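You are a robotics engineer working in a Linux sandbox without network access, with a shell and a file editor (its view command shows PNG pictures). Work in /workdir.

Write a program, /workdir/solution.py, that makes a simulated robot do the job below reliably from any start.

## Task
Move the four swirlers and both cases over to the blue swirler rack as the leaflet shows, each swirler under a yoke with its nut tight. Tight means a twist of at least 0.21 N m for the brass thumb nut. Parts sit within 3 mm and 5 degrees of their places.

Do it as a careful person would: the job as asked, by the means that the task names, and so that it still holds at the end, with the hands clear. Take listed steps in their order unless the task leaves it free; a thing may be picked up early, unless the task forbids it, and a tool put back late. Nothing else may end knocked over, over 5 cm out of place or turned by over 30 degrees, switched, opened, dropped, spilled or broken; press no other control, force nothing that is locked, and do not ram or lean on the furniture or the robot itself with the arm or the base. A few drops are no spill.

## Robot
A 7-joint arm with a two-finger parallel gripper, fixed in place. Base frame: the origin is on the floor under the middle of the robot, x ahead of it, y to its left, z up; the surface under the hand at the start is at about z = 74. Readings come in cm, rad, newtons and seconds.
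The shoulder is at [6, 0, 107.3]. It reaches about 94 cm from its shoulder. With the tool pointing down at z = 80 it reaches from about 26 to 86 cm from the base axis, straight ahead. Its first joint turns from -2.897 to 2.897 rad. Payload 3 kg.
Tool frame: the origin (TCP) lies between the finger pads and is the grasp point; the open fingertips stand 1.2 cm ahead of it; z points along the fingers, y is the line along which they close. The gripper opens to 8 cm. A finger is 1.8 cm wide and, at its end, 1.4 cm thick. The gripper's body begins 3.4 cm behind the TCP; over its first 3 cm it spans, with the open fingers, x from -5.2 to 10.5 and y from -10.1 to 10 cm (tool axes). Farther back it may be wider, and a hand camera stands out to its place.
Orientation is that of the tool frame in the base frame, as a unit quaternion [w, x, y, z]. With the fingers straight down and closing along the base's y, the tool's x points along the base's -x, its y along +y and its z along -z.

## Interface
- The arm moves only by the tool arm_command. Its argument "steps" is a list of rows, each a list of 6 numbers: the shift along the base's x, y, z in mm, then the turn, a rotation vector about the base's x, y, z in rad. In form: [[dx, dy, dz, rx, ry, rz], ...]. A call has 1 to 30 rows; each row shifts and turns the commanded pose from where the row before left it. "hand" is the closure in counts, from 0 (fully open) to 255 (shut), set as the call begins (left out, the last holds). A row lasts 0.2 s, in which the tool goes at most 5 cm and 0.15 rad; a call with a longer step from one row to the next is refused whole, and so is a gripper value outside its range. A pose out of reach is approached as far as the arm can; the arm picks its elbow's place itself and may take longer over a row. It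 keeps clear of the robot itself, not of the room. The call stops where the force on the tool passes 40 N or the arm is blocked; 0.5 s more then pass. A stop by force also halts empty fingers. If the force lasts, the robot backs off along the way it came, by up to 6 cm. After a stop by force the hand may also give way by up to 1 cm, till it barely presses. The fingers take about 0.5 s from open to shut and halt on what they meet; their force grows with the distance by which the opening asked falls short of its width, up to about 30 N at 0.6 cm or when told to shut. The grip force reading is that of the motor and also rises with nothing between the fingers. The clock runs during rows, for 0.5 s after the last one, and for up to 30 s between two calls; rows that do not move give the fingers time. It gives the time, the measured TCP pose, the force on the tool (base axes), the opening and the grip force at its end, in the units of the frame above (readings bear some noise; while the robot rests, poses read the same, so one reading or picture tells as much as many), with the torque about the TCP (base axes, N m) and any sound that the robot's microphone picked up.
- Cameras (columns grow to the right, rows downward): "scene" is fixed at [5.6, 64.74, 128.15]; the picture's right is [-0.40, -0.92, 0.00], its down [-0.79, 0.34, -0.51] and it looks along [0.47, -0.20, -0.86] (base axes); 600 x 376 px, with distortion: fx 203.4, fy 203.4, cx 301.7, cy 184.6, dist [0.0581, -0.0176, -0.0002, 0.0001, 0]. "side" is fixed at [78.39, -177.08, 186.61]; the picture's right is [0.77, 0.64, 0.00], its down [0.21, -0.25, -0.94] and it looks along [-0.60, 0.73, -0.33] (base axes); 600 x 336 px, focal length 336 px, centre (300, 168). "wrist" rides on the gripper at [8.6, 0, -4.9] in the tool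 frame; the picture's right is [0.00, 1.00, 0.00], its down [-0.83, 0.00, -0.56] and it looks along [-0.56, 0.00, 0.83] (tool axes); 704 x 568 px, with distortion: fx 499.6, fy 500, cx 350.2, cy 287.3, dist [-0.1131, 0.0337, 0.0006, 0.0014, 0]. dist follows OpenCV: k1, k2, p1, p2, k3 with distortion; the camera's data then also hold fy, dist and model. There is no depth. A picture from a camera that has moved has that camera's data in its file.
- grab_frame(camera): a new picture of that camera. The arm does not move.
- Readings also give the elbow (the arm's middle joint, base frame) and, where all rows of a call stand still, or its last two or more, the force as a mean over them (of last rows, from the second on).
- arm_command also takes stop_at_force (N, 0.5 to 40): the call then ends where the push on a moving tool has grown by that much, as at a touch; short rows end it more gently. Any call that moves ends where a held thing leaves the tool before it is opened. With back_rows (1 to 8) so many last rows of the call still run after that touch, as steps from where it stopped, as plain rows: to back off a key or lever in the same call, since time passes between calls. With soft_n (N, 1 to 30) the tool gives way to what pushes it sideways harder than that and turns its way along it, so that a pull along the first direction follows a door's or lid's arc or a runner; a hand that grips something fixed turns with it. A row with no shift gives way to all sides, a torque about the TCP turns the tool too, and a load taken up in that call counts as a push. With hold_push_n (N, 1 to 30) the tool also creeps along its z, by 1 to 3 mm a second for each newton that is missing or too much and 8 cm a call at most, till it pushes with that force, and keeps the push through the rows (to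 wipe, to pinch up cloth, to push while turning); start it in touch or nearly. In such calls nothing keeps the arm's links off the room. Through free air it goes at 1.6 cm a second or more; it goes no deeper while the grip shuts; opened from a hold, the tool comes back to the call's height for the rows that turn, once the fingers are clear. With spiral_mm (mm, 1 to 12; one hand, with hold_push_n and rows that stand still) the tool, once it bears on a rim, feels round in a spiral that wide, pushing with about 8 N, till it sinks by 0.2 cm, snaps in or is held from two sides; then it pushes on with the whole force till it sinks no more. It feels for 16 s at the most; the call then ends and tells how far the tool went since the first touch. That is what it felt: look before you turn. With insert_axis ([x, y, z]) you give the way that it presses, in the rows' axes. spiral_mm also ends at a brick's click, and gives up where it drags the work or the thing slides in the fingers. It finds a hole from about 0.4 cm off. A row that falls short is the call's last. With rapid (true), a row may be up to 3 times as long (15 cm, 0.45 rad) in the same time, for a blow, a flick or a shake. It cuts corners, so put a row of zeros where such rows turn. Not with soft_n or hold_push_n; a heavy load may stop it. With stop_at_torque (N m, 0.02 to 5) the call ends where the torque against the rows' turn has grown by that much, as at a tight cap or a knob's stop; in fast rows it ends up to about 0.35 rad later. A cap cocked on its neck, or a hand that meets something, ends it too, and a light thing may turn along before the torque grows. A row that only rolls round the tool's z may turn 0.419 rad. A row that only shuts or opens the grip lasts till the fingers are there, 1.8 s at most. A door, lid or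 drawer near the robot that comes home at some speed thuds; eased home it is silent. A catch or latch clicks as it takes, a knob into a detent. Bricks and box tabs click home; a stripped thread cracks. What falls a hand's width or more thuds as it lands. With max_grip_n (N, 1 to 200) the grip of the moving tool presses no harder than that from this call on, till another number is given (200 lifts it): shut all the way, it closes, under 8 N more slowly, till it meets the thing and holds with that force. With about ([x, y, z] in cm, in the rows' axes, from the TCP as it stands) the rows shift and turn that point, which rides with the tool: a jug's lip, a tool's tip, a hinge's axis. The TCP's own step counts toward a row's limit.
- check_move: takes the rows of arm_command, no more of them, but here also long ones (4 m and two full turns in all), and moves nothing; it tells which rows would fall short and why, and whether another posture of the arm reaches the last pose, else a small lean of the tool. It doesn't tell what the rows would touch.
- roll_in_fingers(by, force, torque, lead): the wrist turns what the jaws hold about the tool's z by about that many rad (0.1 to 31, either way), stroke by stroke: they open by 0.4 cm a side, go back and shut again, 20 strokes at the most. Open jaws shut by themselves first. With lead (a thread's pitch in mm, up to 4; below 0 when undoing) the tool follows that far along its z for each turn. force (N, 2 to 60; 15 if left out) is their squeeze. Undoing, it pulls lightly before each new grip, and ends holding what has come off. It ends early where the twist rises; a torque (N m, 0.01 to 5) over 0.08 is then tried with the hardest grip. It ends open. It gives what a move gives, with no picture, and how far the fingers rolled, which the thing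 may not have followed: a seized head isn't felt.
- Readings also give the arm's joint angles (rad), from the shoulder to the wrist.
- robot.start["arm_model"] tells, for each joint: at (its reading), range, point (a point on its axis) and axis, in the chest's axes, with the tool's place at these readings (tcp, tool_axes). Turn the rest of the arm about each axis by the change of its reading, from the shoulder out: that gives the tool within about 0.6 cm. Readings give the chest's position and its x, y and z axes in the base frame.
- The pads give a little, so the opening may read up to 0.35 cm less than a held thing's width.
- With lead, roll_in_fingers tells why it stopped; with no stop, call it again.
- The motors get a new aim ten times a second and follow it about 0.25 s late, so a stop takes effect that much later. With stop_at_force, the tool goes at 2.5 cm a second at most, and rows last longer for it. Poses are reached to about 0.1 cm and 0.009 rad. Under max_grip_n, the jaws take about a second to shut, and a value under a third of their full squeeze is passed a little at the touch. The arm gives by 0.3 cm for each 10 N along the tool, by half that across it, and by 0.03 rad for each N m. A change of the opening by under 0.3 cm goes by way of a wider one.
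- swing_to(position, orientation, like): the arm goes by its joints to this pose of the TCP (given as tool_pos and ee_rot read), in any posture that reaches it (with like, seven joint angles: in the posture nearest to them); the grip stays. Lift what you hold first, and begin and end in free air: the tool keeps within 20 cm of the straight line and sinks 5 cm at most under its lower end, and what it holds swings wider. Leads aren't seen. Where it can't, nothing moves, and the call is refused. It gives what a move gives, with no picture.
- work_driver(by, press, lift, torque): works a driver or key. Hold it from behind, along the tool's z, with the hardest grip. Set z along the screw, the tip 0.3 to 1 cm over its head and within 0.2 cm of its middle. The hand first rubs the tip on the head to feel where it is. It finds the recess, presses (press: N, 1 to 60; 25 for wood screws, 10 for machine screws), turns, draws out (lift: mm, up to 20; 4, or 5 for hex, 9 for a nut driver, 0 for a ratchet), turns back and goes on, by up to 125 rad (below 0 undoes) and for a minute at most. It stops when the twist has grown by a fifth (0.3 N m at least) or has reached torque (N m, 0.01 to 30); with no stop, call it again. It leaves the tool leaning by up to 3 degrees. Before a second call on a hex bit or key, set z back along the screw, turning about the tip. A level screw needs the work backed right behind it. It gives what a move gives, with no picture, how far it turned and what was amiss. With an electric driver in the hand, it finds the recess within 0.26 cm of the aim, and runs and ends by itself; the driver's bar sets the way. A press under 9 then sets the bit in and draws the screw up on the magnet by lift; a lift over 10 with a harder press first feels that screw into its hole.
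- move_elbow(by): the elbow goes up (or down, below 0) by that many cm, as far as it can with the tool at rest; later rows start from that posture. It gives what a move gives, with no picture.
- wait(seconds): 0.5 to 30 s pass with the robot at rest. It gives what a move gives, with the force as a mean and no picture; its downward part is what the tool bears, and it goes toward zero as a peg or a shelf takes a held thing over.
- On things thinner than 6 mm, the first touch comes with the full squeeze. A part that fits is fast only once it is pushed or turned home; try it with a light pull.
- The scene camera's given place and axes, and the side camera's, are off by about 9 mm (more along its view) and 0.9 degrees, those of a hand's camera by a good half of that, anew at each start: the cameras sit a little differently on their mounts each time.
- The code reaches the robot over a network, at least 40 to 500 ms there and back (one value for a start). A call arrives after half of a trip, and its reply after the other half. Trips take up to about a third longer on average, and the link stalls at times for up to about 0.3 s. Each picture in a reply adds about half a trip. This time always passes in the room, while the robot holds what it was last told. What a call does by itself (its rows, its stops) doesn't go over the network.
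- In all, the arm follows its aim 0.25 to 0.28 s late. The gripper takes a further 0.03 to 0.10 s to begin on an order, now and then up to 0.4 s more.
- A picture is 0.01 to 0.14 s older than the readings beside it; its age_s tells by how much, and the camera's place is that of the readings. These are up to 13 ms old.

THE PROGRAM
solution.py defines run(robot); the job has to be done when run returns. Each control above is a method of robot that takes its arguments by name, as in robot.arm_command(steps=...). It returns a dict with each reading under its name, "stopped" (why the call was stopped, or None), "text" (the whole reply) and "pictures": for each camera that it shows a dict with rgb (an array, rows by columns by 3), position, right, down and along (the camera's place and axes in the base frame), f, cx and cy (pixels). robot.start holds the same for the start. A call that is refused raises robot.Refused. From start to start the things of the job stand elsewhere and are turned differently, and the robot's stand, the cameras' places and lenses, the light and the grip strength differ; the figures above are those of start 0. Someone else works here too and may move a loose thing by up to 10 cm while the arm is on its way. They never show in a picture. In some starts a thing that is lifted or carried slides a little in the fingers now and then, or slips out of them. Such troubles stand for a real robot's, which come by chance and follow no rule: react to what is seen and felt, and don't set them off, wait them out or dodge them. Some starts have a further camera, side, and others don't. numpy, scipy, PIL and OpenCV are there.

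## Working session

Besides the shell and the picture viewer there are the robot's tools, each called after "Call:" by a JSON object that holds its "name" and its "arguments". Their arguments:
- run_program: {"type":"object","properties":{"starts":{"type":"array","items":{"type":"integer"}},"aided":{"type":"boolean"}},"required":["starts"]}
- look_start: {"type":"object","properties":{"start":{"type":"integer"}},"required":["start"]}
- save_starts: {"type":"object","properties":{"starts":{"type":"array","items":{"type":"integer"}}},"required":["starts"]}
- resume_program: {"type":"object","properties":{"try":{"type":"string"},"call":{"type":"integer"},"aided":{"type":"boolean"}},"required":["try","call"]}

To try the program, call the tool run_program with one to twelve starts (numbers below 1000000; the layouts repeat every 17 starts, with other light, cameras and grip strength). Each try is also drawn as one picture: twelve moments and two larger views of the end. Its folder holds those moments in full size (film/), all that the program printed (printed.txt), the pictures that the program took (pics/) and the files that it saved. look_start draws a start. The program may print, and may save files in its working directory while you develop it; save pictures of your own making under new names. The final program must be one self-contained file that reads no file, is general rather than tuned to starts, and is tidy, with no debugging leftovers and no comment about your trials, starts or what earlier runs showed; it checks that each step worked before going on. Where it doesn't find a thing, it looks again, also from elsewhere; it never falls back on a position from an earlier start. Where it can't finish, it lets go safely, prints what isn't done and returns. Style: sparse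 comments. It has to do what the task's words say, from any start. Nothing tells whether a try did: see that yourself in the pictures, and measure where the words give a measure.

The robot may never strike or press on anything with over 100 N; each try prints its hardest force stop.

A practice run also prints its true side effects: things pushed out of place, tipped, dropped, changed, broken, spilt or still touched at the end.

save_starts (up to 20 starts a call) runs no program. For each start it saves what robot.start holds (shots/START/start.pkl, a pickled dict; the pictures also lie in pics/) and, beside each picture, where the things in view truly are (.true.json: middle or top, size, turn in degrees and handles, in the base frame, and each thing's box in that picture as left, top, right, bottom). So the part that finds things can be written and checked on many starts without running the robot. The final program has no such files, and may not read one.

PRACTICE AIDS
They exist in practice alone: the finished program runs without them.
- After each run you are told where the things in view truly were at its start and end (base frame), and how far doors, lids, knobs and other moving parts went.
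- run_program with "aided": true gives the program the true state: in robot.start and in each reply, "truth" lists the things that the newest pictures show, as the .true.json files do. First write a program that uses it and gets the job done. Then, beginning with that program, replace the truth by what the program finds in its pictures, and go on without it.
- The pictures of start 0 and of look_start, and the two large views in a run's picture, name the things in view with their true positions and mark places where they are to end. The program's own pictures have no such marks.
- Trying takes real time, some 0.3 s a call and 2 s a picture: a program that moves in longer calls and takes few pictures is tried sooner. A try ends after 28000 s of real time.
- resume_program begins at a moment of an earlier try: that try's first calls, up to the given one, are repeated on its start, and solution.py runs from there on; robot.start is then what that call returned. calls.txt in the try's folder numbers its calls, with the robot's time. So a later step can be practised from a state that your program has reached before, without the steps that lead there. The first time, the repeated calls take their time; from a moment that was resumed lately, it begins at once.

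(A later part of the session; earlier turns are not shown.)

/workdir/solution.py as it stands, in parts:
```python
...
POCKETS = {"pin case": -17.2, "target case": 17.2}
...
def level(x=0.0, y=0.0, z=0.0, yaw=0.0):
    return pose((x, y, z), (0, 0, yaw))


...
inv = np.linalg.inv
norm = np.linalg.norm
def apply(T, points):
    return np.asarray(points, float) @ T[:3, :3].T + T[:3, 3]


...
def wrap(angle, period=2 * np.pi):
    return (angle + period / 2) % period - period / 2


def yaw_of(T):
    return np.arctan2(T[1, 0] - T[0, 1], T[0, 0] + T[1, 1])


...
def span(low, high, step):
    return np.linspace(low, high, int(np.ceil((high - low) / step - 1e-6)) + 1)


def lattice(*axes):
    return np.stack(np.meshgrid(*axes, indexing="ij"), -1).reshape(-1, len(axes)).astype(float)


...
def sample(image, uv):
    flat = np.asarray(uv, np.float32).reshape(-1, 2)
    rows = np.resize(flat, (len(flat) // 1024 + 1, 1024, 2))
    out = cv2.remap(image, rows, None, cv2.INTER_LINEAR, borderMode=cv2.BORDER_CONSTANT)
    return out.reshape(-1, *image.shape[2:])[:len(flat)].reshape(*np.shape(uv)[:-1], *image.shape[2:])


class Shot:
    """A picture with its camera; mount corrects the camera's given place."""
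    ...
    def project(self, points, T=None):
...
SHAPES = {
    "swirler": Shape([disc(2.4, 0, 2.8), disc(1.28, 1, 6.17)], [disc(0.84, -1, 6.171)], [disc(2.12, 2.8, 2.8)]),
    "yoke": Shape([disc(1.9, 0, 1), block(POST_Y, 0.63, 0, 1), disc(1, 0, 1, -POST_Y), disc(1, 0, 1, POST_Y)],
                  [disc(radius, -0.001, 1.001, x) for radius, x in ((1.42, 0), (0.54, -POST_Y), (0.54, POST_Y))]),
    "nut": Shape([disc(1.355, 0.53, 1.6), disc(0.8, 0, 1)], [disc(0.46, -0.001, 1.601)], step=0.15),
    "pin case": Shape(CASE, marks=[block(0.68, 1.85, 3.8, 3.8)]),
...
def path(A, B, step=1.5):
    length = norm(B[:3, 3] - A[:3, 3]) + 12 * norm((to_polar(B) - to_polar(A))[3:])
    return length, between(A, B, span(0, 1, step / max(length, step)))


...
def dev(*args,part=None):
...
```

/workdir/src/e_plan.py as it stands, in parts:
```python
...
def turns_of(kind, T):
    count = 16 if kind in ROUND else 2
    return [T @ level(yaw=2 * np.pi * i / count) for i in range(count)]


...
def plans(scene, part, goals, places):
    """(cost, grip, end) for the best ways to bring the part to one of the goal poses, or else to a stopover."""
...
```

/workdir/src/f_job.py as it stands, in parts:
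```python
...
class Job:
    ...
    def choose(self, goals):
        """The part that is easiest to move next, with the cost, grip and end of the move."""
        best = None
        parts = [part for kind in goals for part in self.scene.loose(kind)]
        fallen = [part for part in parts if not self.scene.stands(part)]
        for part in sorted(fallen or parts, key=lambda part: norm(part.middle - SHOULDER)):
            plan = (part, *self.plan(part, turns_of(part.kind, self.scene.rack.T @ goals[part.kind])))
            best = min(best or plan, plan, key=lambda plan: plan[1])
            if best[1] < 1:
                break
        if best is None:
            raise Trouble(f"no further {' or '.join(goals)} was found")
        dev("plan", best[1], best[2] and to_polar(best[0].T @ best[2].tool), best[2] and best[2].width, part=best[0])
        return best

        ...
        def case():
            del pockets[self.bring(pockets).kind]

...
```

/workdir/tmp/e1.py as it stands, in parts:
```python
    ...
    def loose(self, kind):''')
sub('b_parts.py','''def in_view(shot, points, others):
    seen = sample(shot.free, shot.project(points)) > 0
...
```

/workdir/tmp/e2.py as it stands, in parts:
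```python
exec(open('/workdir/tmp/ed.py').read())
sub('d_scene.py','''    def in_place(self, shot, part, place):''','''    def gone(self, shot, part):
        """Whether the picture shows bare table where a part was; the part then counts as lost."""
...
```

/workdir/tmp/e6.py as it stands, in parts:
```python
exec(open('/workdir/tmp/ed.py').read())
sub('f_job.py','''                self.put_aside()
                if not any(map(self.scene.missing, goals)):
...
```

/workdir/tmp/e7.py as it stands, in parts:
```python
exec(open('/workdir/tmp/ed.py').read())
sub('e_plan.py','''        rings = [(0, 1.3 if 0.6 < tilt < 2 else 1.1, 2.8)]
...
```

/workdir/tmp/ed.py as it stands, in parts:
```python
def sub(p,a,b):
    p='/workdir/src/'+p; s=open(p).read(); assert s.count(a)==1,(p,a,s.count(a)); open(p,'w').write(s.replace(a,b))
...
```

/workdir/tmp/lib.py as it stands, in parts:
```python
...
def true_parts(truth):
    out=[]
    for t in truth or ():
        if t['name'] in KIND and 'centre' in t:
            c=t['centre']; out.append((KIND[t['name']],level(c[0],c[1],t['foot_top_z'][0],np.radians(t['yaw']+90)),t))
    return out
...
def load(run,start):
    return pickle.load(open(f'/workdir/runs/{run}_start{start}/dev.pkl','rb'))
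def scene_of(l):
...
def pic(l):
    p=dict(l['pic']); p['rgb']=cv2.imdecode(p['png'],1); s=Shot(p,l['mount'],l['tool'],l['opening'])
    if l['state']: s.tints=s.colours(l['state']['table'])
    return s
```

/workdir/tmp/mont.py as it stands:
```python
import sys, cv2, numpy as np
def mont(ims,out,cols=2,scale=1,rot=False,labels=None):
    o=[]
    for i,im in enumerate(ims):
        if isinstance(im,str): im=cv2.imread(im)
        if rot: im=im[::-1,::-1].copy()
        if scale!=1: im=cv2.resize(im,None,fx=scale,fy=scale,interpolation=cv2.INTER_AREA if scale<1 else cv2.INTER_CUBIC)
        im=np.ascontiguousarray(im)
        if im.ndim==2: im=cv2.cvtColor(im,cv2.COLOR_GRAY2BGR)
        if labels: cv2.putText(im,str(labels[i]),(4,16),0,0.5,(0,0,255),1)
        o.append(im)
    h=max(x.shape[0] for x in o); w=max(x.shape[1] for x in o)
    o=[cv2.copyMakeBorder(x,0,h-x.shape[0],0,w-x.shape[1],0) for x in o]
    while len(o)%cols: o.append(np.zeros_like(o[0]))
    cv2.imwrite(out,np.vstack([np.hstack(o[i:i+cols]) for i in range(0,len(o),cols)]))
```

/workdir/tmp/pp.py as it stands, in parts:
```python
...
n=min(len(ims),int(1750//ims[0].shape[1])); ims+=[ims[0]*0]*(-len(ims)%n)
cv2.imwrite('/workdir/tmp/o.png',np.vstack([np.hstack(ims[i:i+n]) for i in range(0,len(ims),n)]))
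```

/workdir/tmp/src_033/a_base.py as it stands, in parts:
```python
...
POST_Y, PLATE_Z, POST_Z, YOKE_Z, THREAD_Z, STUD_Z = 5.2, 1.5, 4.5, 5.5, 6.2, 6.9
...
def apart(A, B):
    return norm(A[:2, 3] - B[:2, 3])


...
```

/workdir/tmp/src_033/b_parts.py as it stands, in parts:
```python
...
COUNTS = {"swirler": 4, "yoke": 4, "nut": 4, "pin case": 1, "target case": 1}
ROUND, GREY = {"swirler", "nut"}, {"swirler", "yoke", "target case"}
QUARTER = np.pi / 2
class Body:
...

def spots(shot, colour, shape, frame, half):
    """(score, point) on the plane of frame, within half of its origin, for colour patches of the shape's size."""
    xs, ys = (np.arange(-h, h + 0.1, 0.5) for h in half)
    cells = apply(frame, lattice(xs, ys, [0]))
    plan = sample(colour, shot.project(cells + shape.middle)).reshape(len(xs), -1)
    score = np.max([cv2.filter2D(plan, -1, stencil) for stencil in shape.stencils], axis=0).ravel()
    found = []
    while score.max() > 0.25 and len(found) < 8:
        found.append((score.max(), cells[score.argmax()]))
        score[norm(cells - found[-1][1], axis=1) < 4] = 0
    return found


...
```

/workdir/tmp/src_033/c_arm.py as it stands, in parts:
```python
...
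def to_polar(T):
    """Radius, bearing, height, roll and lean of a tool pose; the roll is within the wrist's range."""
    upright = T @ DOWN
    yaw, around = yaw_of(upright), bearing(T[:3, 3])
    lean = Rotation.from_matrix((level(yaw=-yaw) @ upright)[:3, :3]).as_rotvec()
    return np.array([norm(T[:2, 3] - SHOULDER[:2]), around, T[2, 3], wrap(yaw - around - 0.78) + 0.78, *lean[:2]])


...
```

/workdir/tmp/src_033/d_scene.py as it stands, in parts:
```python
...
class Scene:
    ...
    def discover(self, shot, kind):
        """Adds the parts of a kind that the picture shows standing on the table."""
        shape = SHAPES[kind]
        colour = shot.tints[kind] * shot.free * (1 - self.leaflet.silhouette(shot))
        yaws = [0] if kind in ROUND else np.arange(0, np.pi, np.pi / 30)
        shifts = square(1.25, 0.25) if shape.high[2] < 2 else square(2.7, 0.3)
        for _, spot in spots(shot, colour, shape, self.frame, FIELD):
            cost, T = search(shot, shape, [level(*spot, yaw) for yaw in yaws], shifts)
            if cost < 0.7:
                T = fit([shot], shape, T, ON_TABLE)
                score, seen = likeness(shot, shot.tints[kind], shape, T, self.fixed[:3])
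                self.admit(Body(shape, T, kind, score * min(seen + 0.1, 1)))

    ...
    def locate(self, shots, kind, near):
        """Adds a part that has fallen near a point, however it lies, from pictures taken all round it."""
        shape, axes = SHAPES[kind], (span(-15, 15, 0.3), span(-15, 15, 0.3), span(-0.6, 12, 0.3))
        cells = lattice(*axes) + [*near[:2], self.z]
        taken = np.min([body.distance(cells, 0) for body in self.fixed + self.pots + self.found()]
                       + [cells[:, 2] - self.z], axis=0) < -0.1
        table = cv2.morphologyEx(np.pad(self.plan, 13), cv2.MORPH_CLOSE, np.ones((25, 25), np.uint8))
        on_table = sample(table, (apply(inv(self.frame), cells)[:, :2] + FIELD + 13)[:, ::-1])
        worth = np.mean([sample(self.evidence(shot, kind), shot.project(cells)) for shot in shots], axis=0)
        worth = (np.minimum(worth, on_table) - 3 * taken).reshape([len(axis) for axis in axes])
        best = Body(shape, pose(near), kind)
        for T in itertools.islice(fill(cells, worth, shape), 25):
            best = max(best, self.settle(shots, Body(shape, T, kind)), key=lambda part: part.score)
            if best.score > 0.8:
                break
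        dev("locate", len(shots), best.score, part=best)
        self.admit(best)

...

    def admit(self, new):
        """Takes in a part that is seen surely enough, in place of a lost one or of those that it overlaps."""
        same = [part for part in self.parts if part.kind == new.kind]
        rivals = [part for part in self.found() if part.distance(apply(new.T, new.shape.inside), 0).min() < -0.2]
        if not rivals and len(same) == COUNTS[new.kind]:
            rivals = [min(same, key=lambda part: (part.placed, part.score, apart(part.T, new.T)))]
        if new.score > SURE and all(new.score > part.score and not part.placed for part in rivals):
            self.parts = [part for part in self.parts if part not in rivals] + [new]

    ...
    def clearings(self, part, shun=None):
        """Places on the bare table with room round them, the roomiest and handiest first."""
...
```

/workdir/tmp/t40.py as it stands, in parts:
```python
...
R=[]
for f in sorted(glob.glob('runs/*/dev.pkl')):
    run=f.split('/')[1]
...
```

View /workdir/start0/pics/000_wrist.png

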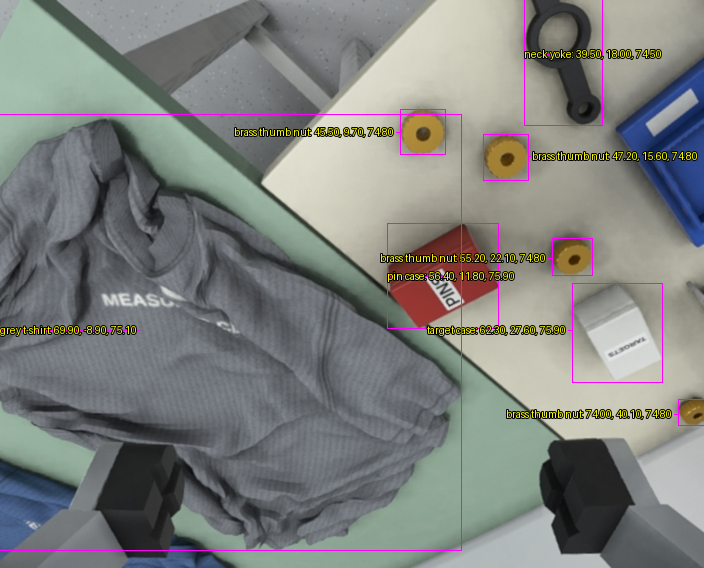

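```bash
cd /workdir && cp -r src tmp/src_035 && cat > tmp/t41.py <<'E'
import sys,glob,pickle; sys.path.insert(0,'/workdir')
from solution import *
R=[]
us,vs=span(-2.1,2.1,0.03),span(-0.9,0.9,0.03)
G=lattice(-vs,-us,[3.78]).reshape(len(vs),len(us),3)
for f in sorted(glob.glob('runs/*/dev.pkl')):
    run=f.split('/')[1]
    if int(run[:3])<24: continue
    D=pickle.load(open(f,'rb')); P=D['pics']
    for i,p in enumerate(P):
        if not p['truth'] or not p.get('state'): continue
        shot=None
        for t in p['truth']:
            if t['name'] not in POCKETS or t.get('tilt',0)>5: continue
            cand=[T for q in P[i:i+8] if q.get('state') for k,T,s,pl,h in q['state']['parts'] if k==t['name'] and s and not h and not pl and norm(apply(T,SHAPES[k].middle)-t['centre'])<0.4]
            if not cand or (i>12 and i%3): continue
            T=cand[0]
            if abs(wrap(yaw_of(T)-np.radians(t['yaw']+90)))>1.5: T=T@level(yaw=np.pi)
            if shot is None:
                d=dict(p['pic']); d['rgb']=cv2.imdecode(d.pop('png'),1); shot=Shot(d,p['mount'],p['tool'],p['opening'])
            uv=shot.project(apply(T,G))
            if sample(shot.free,uv).mean()<0.97: continue
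            e=apply(inv(T),shot.T[:3,3])-[0,0,3.8]
            R.append((run,i,t['name'],norm(e),e[2]/norm(e),np.uint8(sample(shot.rgb,uv))))
pickle.dump(R,open('tmp/labels.pkl','wb')); print(len(R))
rows=[]
for k in POCKETS:
    S=sorted([r for r in R if r[2]==k],key=lambda r:r[3]); S=[S[int(j)] for j in np.linspace(0,len(S)-1,40)]
    ims=[cv2.putText(r[5][...,::-1].copy(),f'{r[3]:.0f}',(0,10),0,0.4,(0,255,0)) for r in S]
    rows+=[np.hstack(ims[j:j+10]) for j in range(0,40,10)]
cv2.imwrite('tmp/o.png',np.vstack(rows))
E
export OMP_NUM_THREADS=1 OPENBLAS_NUM_THREADS=1; time python3 tmp/t41.py
```

```text
249
real	0m16.665s
user	0m14.601s
sys	0m1.559s
```

View /workdir/tmp/o.png

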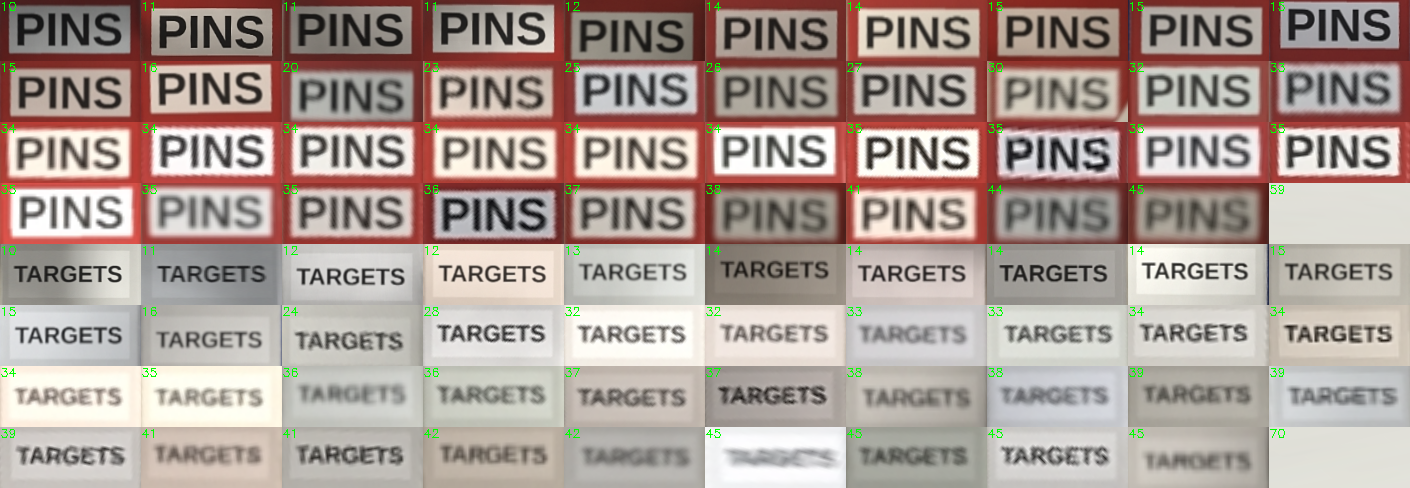

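```bash
cd /workdir && cat > tmp/t42.py <<'E'
import pickle,cv2,numpy as np,itertools
R=[r for r in pickle.load(open('tmp/labels.pkl','rb')) if r[3]<50]
def ink(text,w,h,font,th):
    c=cv2.putText(np.zeros((90,400),np.uint8),text,(10,70),font,2,255,th)
    x,y,a,b=cv2.boundingRect(c)
    return cv2.resize(np.float32(c[y:y+b,x:x+a]),(round(w/0.03),round(h/0.03)),interpolation=cv2.INTER_AREA)
for kind,text,hs in (('pin case','PINS',(0.9,0.96,1.02)),('target case','TARGETS',(0.48,0.51,0.54))):
    S=[r for r in R if r[2]==kind]; out=[]
    for w,h,font,th,pad in itertools.product((3.1,3.18,3.24,3.3),hs,(0,2),(5,7,9),(0,2)):
        t=np.pad(ink(text,w,h,font,th),pad)
        m=np.array([[cv2.matchTemplate(-np.float32(r[5]).mean(2),q,cv2.TM_CCOEFF_NORMED).max() for q in (t,t[::-1,::-1].copy())] for r in S])
        d=m[:,0]-m[:,1]; out.append((round(np.percentile(d,3),3),round(d.min(),3),round(d.mean(),3),round(m[:,0].mean(),2),w,h,font,th,pad))
    print(kind,len(S))
    for o in sorted(out,reverse=True)[:8]: print(*o)
E
python3 tmp/t42.py
```

```text
pin case 119
0.46 -0.154 0.519 0.86 3.1 0.96 0 7 0
0.452 -0.149 0.491 0.84 3.1 0.9 0 7 0
0.451 -0.127 0.468 0.87 3.1 0.96 0 7 2
0.451 -0.166 0.484 0.81 3.1 0.96 2 7 0
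0.448 -0.149 0.49 0.85 3.1 0.96 2 5 0
0.448 -0.175 0.481 0.82 3.1 1.02 2 7 0
0.447 -0.161 0.491 0.8 3.1 1.02 0 9 0
0.446 -0.154 0.489 0.8 3.1 0.96 0 9 0
target case 126
0.286 0.186 0.522 0.75 3.3 0.51 0 9 0
0.285 0.184 0.477 0.74 3.24 0.48 2 7 0
0.284 0.193 0.523 0.75 3.3 0.48 0 9 0
0.283 0.19 0.506 0.73 3.24 0.51 0 9 0
0.281 0.199 0.505 0.73 3.24 0.48 0 9 0
0.281 0.198 0.435 0.7 3.24 0.48 2 9 0
0.28 0.197 0.442 0.71 3.24 0.51 2 9 0
0.279 0.193 0.455 0.74 3.3 0.51 2 9 0
```

```bash
cd /workdir && cat tmp/ed.py && sed -n 1,40p tmp/t34.py && python3 - <<'E'
exec(open('tmp/ed.py').read())
sub('b_parts.py','''ROUND, GREY =''','''# The word on each case, with its width and height in steps of 0.03 cm.
LETTERING = {"pin case": ("PINS", (103, 32)), "target case": ("TARGETS", (109, 17))}
ROUND, GREY =''')
sub('b_parts.py','''def spots(shot,''','''def legibility(shot, case):
    """How much better the word on a case reads with the case's x as up than the other way round."""
    word, size = LETTERING[case.kind]
    ink = cv2.putText(np.zeros((90, 400), np.uint8), word, (10, 70), cv2.FONT_HERSHEY_SIMPLEX, 2, 255, 8)
    x, y, w, h = cv2.boundingRect(ink)
    ink = cv2.resize(np.float32(ink[y:y + h, x:x + w]), size, interpolation=cv2.INTER_AREA)
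    rows, columns = -span(-0.9, 0.9, 0.03), -span(-2.1, 2.1, 0.03)
    label = sample(shot.rgb, shot.project(apply(case.T, lattice(rows, columns, [3.8]))))
    dark = -label.mean(1).reshape(len(rows), -1)
    upright, inverted = (cv2.matchTemplate(way, ink, cv2.TM_CCOEFF_NORMED).max() for way in (dark, cv2.flip(dark, -1)))
    return upright - inverted


def spots(shot,''')
sub('d_scene.py','self.admit(Body(shape, T, kind, score * min(seen + 0.1, 1)))','self.admit(Body(shape, T, kind, score * min(seen + 0.1, 1)), [shot])')
sub('d_scene.py','self.admit(best)','self.admit(best, shots)')
sub('d_scene.py','''    def admit(self, new):
        """Takes in a part that is seen surely enough, in place of a lost one or of those that it overlaps."""
''','''    def admit(self, new, shots):
        """Takes in a part that is seen surely enough, in place of a lost one or of those that it overlaps."""
        if new.kind in LETTERING and sum(legibility(shot, new) for shot in shots) < 0:
            new.T = new.T @ level(yaw=np.pi)
''')
E
./build.sh
```

```text
def sub(p,a,b):
    p='/workdir/src/'+p; s=open(p).read(); assert s.count(a)==1,(p,a,s.count(a)); open(p,'w').write(s.replace(a,b))
def cut(p,a,b,new):
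    p='/workdir/src/'+p; s=open(p).read(); i=s.index(a); j=s.index(b,i+1) if b else len(s); open(p,'w').write(s[:i]+new+s[j:])
exec(open('/workdir/tmp/lib.py').read())
import multiprocessing as mp
run,st,kind,sg=sys.argv[1],sys.argv[2],sys.argv[3],int(sys.argv[4])
D=load(run,st); sc=scene_of(D['pics'][12]); sc.parts=[]
r={'swirler':2.6,'nut':1.6}.get(kind,3.8)
xs=22.3+r+np.array([0,1.5,3,4.5,6.5]); ys=29.8-r-np.array([0,2,4,6,9,12,15,18])
goal={'swirler':level(-10.2,0,PLATE_Z),'nut':level(-10.2,POST_Y,THREAD_Z)}.get(kind,level(17.2,0,PLATE_Z,QUARTER))
home=from_polar(45,bearing(sc.rack.T[:3,3]),sc.z+18,0,0,0)
def one(xy):
    p=Body(SHAPES[kind],sc.rack.T@level(sg*xy[0],xy[1]),kind,1); sc.parts=[p]
    for c,g,e in plans(sc,p,turns_of(kind,sc.rack.T@goal),sc.clearings(p))[:8]:
        if route(sc,home,above(p,p.T@g.tool),g.opening): return f"{c:4.1f}{'o' if g.opening>g.width+2 else ' '}"
    for t,s in slides(sc,p):
        if route(sc,home,nudged(t,UP),8): return 'slid '
    return ' --  '
with mp.Pool(2) as P: R=P.map(one,[(x,y) for y in ys for x in xs],1)
print(st,kind,'shoulder',apply(inv(sc.rack.T),SHOULDER)); print('      ',*[f'{x:4.1f} ' for x in xs])
for i,y in enumerate(ys): print(f'{y:5.1f} ',*R[i*len(xs):(i+1)*len(xs)])
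1888 solution.py
```

```bash
cd /workdir && cat tmp/lib.py && cat > tmp/t43.py <<'E'
exec(open('/workdir/tmp/lib.py').read())
import multiprocessing as mp,glob,time
def one(f):
    run,st=f.split('/')[1].split('_start'); D=load(run,st); out=[]
    for name,i,kind,T in D['events']:
        if name=='plan' and kind in POCKETS and kind not in [o[1] for o in out]:
            sc=scene_of(D['pics'][i]); ps=[p for p in sc.parts if p.kind==kind]
            if not ps: continue
            p=ps[0]; p.T=T
            goal=sc.rack.T@level(POCKETS[kind],0,PLATE_Z,QUARTER); row=[]
            for g in turns_of(kind,goal):
                t0=time.time(); P=plans(sc,p,[g],sc.clearings(p))
                if not P: row.append((99,'--')); continue
                c,gr,e=P[0]; a=to_polar(p.T@gr.tool); b=to_polar(e@inv(gr.held))
                row.append((c,f"{c:4.1f} w{gr.width:.0f} {a[3]:4.1f}>{b[3]:4.1f} l{a[5]:4.1f} {'    ' if apart(e,g)<0.1 else 'STOP'}"))
            out.append((st,kind,*[r[1] for r in sorted(row)]))
    return out
fs=sorted(glob.glob('runs/035*/dev.pkl')+glob.glob('runs/029*/dev.pkl'))
with mp.Pool(2) as P:
    for out in P.imap(one,fs):
        for o in out: print(o[0],o[1][:3],' | '.join(o[2:]))
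E
export OMP_NUM_THREADS=1 OPENBLAS_NUM_THREADS=1; time python3 tmp/t43.py
```

```text
import sys,glob,pickle
sys.path.insert(0,'/workdir/tmp')
from mont import mont
for _f in sorted(glob.glob('/workdir/src/[a-z]_*.py')): exec(compile(open(_f).read(),_f,'exec'))
np.set_printoptions(precision=3,suppress=True,linewidth=170)
def bgr(shot): return np.ascontiguousarray(shot.rgb[...,::-1]).astype(np.uint8)
KIND={'small swirler':'swirler','neck yoke':'yoke','brass thumb nut':'nut','pin case':'pin case','target case':'target case'}
def true_parts(truth):
    out=[]
    for t in truth or ():
        if t['name'] in KIND and 'centre' in t:
            c=t['centre']; out.append((KIND[t['name']],level(c[0],c[1],t['foot_top_z'][0],np.radians(t['yaw']+90)),t))
    return out
def shot_of(l): return Shot(l['pic'],l['mount'],l['tool'],l['opening'])
def draw(shot,items,centre=None,size=None,k=None,out=360,others=(),gain=1):
    if centre is None: centre=apply(items[0][1],items[0][0].middle)
    if k is None: k=out/(size or 1.25*norm(items[0][0].high-items[0][0].low))/pixels_per_cm(shot,pose(centre))
    c=shot.project(centre); M=np.array([[k,0,out/2-k*c[0]],[0,k,out/2-k*c[1]]])
    im=cv2.warpAffine(bgr(shot),M,(out,out),flags=cv2.INTER_CUBIC); im=(255*(im/255.)**gain).astype(np.uint8)
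    for shape,T in items:
        P,t=edges_in(shot,shape,T); s=in_view(shot,P,others)
        if s.sum()<1: continue
        uv,n=shot.across(P[s],t[s]); w=max(0.06*pixels_per_cm(shot,T),1.3); o,su=shot.find_edges(uv,n,w)
        for p,ok in zip(uv,(su>0)&(abs(o)<w)): cv2.circle(im,tuple(((p*k+M[:,2])*8).round().astype(int)),8,(0,255,0) if ok else (255,0,255),-1,cv2.LINE_AA,3)
    return im
MOUNT16=pose((-0.038,0.283,-0.744),(0.0041,0.0007,0.0009)); RACK16=level(54.824,9.849,74.01,-1.5699)
def old_shot(run,n):
    d=pickle.load(open(f'/workdir/runs/{run}_start16/{n}.pkl','rb')); r=d['last']; w,x,y,z=r['ee_rot']
    return Shot(d['pictures']['wrist'],MOUNT16,pose(r['tool_pos'],Rotation.from_quat([x,y,z,w]).as_rotvec()),r['opening']),d.get('truth')
def layout_logs():
    out={}
    for f in sorted(glob.glob('/workdir/runs/01[02]_*/log.pkl')): out[int(f.split('start')[1].split('/')[0])%17]=f
    return dict(sorted(out.items()))
def true_scene(f):
    L=pickle.load(open(f,'rb')); S=[shot_of(l) for l in L]; sc=Scene(L[0]['rack'],S[:7])
    for s in S: sc.note(s)
    for k,T,_ in true_parts([t for l in L for t in l['truth']]):
        if all(apart(T,p.T)>1 for p in sc.parts): T[2,3]=sc.z; sc.parts.append(Body(SHAPES[k],T,k,1))
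    for s in S[7:]: sc.discover_pots(s)
    return sc
def dev(*a,**k): pass
def load(run,start):
    return pickle.load(open(f'/workdir/runs/{run}_start{start}/dev.pkl','rb'))
def scene_of(l):
    st=l['state']; sc=Scene.__new__(Scene); sc.rack=Body(RACK,l['rack']); sc.frame=st['frame']; sc.table=st['table']
    sc.cells=apply(sc.frame, lattice(*(span(-half, half, 1) for half in FIELD), [0])); sc.bare=np.unpackbits(st['bare'])[:len(sc.cells)]>0
    sc.leaflet=Body(LEAFLET_ROOM,st['leaflet']); sc.pots=[Body(POT,T) for T in st['pots']]
    sc.fixed=[sc.rack,sc.leaflet,Body(BACKDROP,sc.frame@level(0,-2)),Body(PEDESTAL,np.eye(4))]; sc.backdrop=sc.fixed[2]; sc.parts=[]; sc.held=None
    for k,T,s,p,h in st['parts']:
        b=Body(SHAPES[k],T.copy(),k,s); b.place=inv(sc.rack.T)@T if p else None; sc.parts.append(b)
        if h: sc.held=b
    return sc
def pic(l):
    p=dict(l['pic']); p['rgb']=cv2.imdecode(p['png'],1); s=Shot(p,l['mount'],l['tool'],l['opening'])
    if l['state']: s.tints=s.colours(l['state']['table'])
    return s
207 pin  0.9 w7  0.3> 1.1 l-0.0      |  1.1 w4  1.9>-0.5 l-0.0     
207 tar  0.9 w4 -0.6> 0.1 l-0.0      |  1.1 w7  1.0>-1.5 l-0.0     
213 pin  0.9 w7 -0.1> 1.1 l-0.0      |  1.0 w4  1.5>-0.5 l-0.0     
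213 tar  1.1 w4 -0.3> 0.1 l-0.3      |  2.3 w4 -0.3> 3.2 l-0.0     
215 pin  0.9 w7  0.3> 1.0 l-0.0      |  1.1 w4  1.9>-0.6 l-0.0     
215 tar  1.1 w4  0.2>-0.0 l-0.3      |  1.1 w7  1.7>-1.6 l-0.0     
219 pin  0.9 w4  0.6>-0.6 l-0.0      |  1.0 w7 -0.9> 1.0 l-0.0     
219 tar  1.1 w7  1.7>-1.4 l-0.0      |  1.1 w7  1.7> 1.7 l-0.0     
403 pin  1.0 w7  0.5> 1.1 l-0.0      |  1.1 w4  2.0>-0.5 l-0.0     
403 tar  1.0 w7 -0.1>-1.4 l-0.0      |  1.0 w7 -0.1> 1.7 l-0.0     
404 pin  1.0 w4 -1.0>-0.4 l-0.0      |  1.1 w4  2.1>-0.4 l-0.0     
404 tar  0.9 w4  1.0> 0.1 l-0.0      |  1.2 w4  1.0> 3.3 l-0.0     
405 pin  0.9 w4  0.8>-0.6 l-0.0      |  1.0 w7 -0.8> 1.0 l-0.0     
405 tar  2.2 w7  1.8> 1.7 l-0.6      |  4.0 w7  1.8> 1.2 l-0.6 STOP
406 pin  0.9 w4  0.6>-0.6 l-0.0      |  1.0 w7 -0.9> 1.0 l-0.0     
406 tar  1.1 w7  1.7>-1.4 l-0.0      |  1.1 w7 -1.4>-1.4 l-0.0     
407 pin  0.9 w7  0.2> 1.1 l-0.0      |  1.0 w4  1.7>-0.5 l-0.0     
407 tar  0.9 w4  0.7> 0.1 l-0.0      |  1.1 w7 -0.9> 1.7 l-0.0     
408 pin  0.9 w7  0.4> 1.1 l-0.0      |  1.1 w4  1.9>-0.5 l-0.0     
408 tar  1.1 w7  1.8>-1.4 l-0.0      |  1.1 w7  1.8> 1.7 l-0.0     
409 tar  1.0 w4  1.2> 0.1 l-0.0      |  1.0 w7 -0.3> 1.7 l-0.0     
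409 pin  1.3 w4 -0.5>-0.5 l-0.0      |  1.5 w4 -0.5> 2.6 l 0.1     
410 pin  0.9 w4 -0.1>-0.3 l-0.0      |  1.1 w7 -1.7> 1.3 l-0.0     
410 tar  1.6 w4  2.4> 0.3 l-0.0      |  1.9 w4  2.4> 3.5 l-0.0     
411 pin  0.9 w7  0.3> 1.1 l-0.0      |  1.1 w4  1.9>-0.5 l-0.0     
411 tar  0.9 w4 -0.6> 0.1 l-0.0      |  1.1 w7  1.0>-1.5 l-0.0     
412 tar  0.9 w4  0.3> 0.1 l-0.0      |  1.1 w7 -1.3> 1.7 l-0.0     
412 pin  3.9 w7  2.0> 1.2 l-0.5 STOP |  3.9 w7  2.0> 1.2 l-0.5 STOP
413 pin  0.9 w4  0.4>-0.6 l-0.0      |  1.0 w7 -1.1> 1.0 l-0.0     
413 tar  0.8 w4  0.0> 0.1 l-0.0      |  1.1 w7  1.6>-1.5 l-0.0     
414 pin  0.9 w4  0.5>-0.4 l-0.0      |  1.0 w7 -1.1> 1.2 l-0.0     
414 tar  1.3 w7  0.3> 1.8 l-0.2      |  1.6 w7  0.3>-1.3 l-0.2     
real	0m40.851s
user	1m18.255s
sys	0m0.251s
```

```bash
cd /workdir && python3 - <<'E'
exec(open('tmp/ed.py').read())
sub('f_job.py','''            plan = (part, *self.plan(part, turns_of(part.kind, self.scene.rack.T @ goals[part.kind])))
''','''            goal = self.scene.rack.T @ goals[part.kind]
            plan = (part, *self.plan(part, [goal] if part.kind in LETTERING else turns_of(part.kind, goal)))
''')
E
./build.sh; cat > tmp/t44.py <<'E'
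exec(open('/workdir/tmp/lib.py').read())
import multiprocessing as mp,glob,time
def one(f):
    run,st=f.split('/')[1].split('_start'); D=load(run,st); out=[]
    L=[l for l in D['pics'][7:12] if l.get('state') and l['truth']]
    if len(L)<4: return out
    sc=scene_of(L[0]); sc.parts=[]; S=[pic(l) for l in L]
    for s in S:
        for k in POCKETS: sc.discover(s,k)
    for p in sc.parts:
        tr=[T for l in L for k,T,_ in true_parts(l['truth']) if k==p.kind and apart(T,p.T)<1]
        if tr: out.append((st,p.kind[:3],round(abs(wrap(yaw_of(tr[0])-yaw_of(p.T))),1)))
    return out
fs=[f for f in sorted(glob.glob('runs/*/dev.pkl')) if int(f[5:8])>=20]
with mp.Pool(2) as P: R=[o for out in P.imap(one,fs) for o in out]
print(len(R),[r for r in R if r[2]>0.2])
E
export OMP_NUM_THREADS=1 OPENBLAS_NUM_THREADS=1; time python3 tmp/t44.py
```

```text
1889 solution.py
86 []
real	1m33.539s
user	3m0.738s
sys	0m1.778s
```

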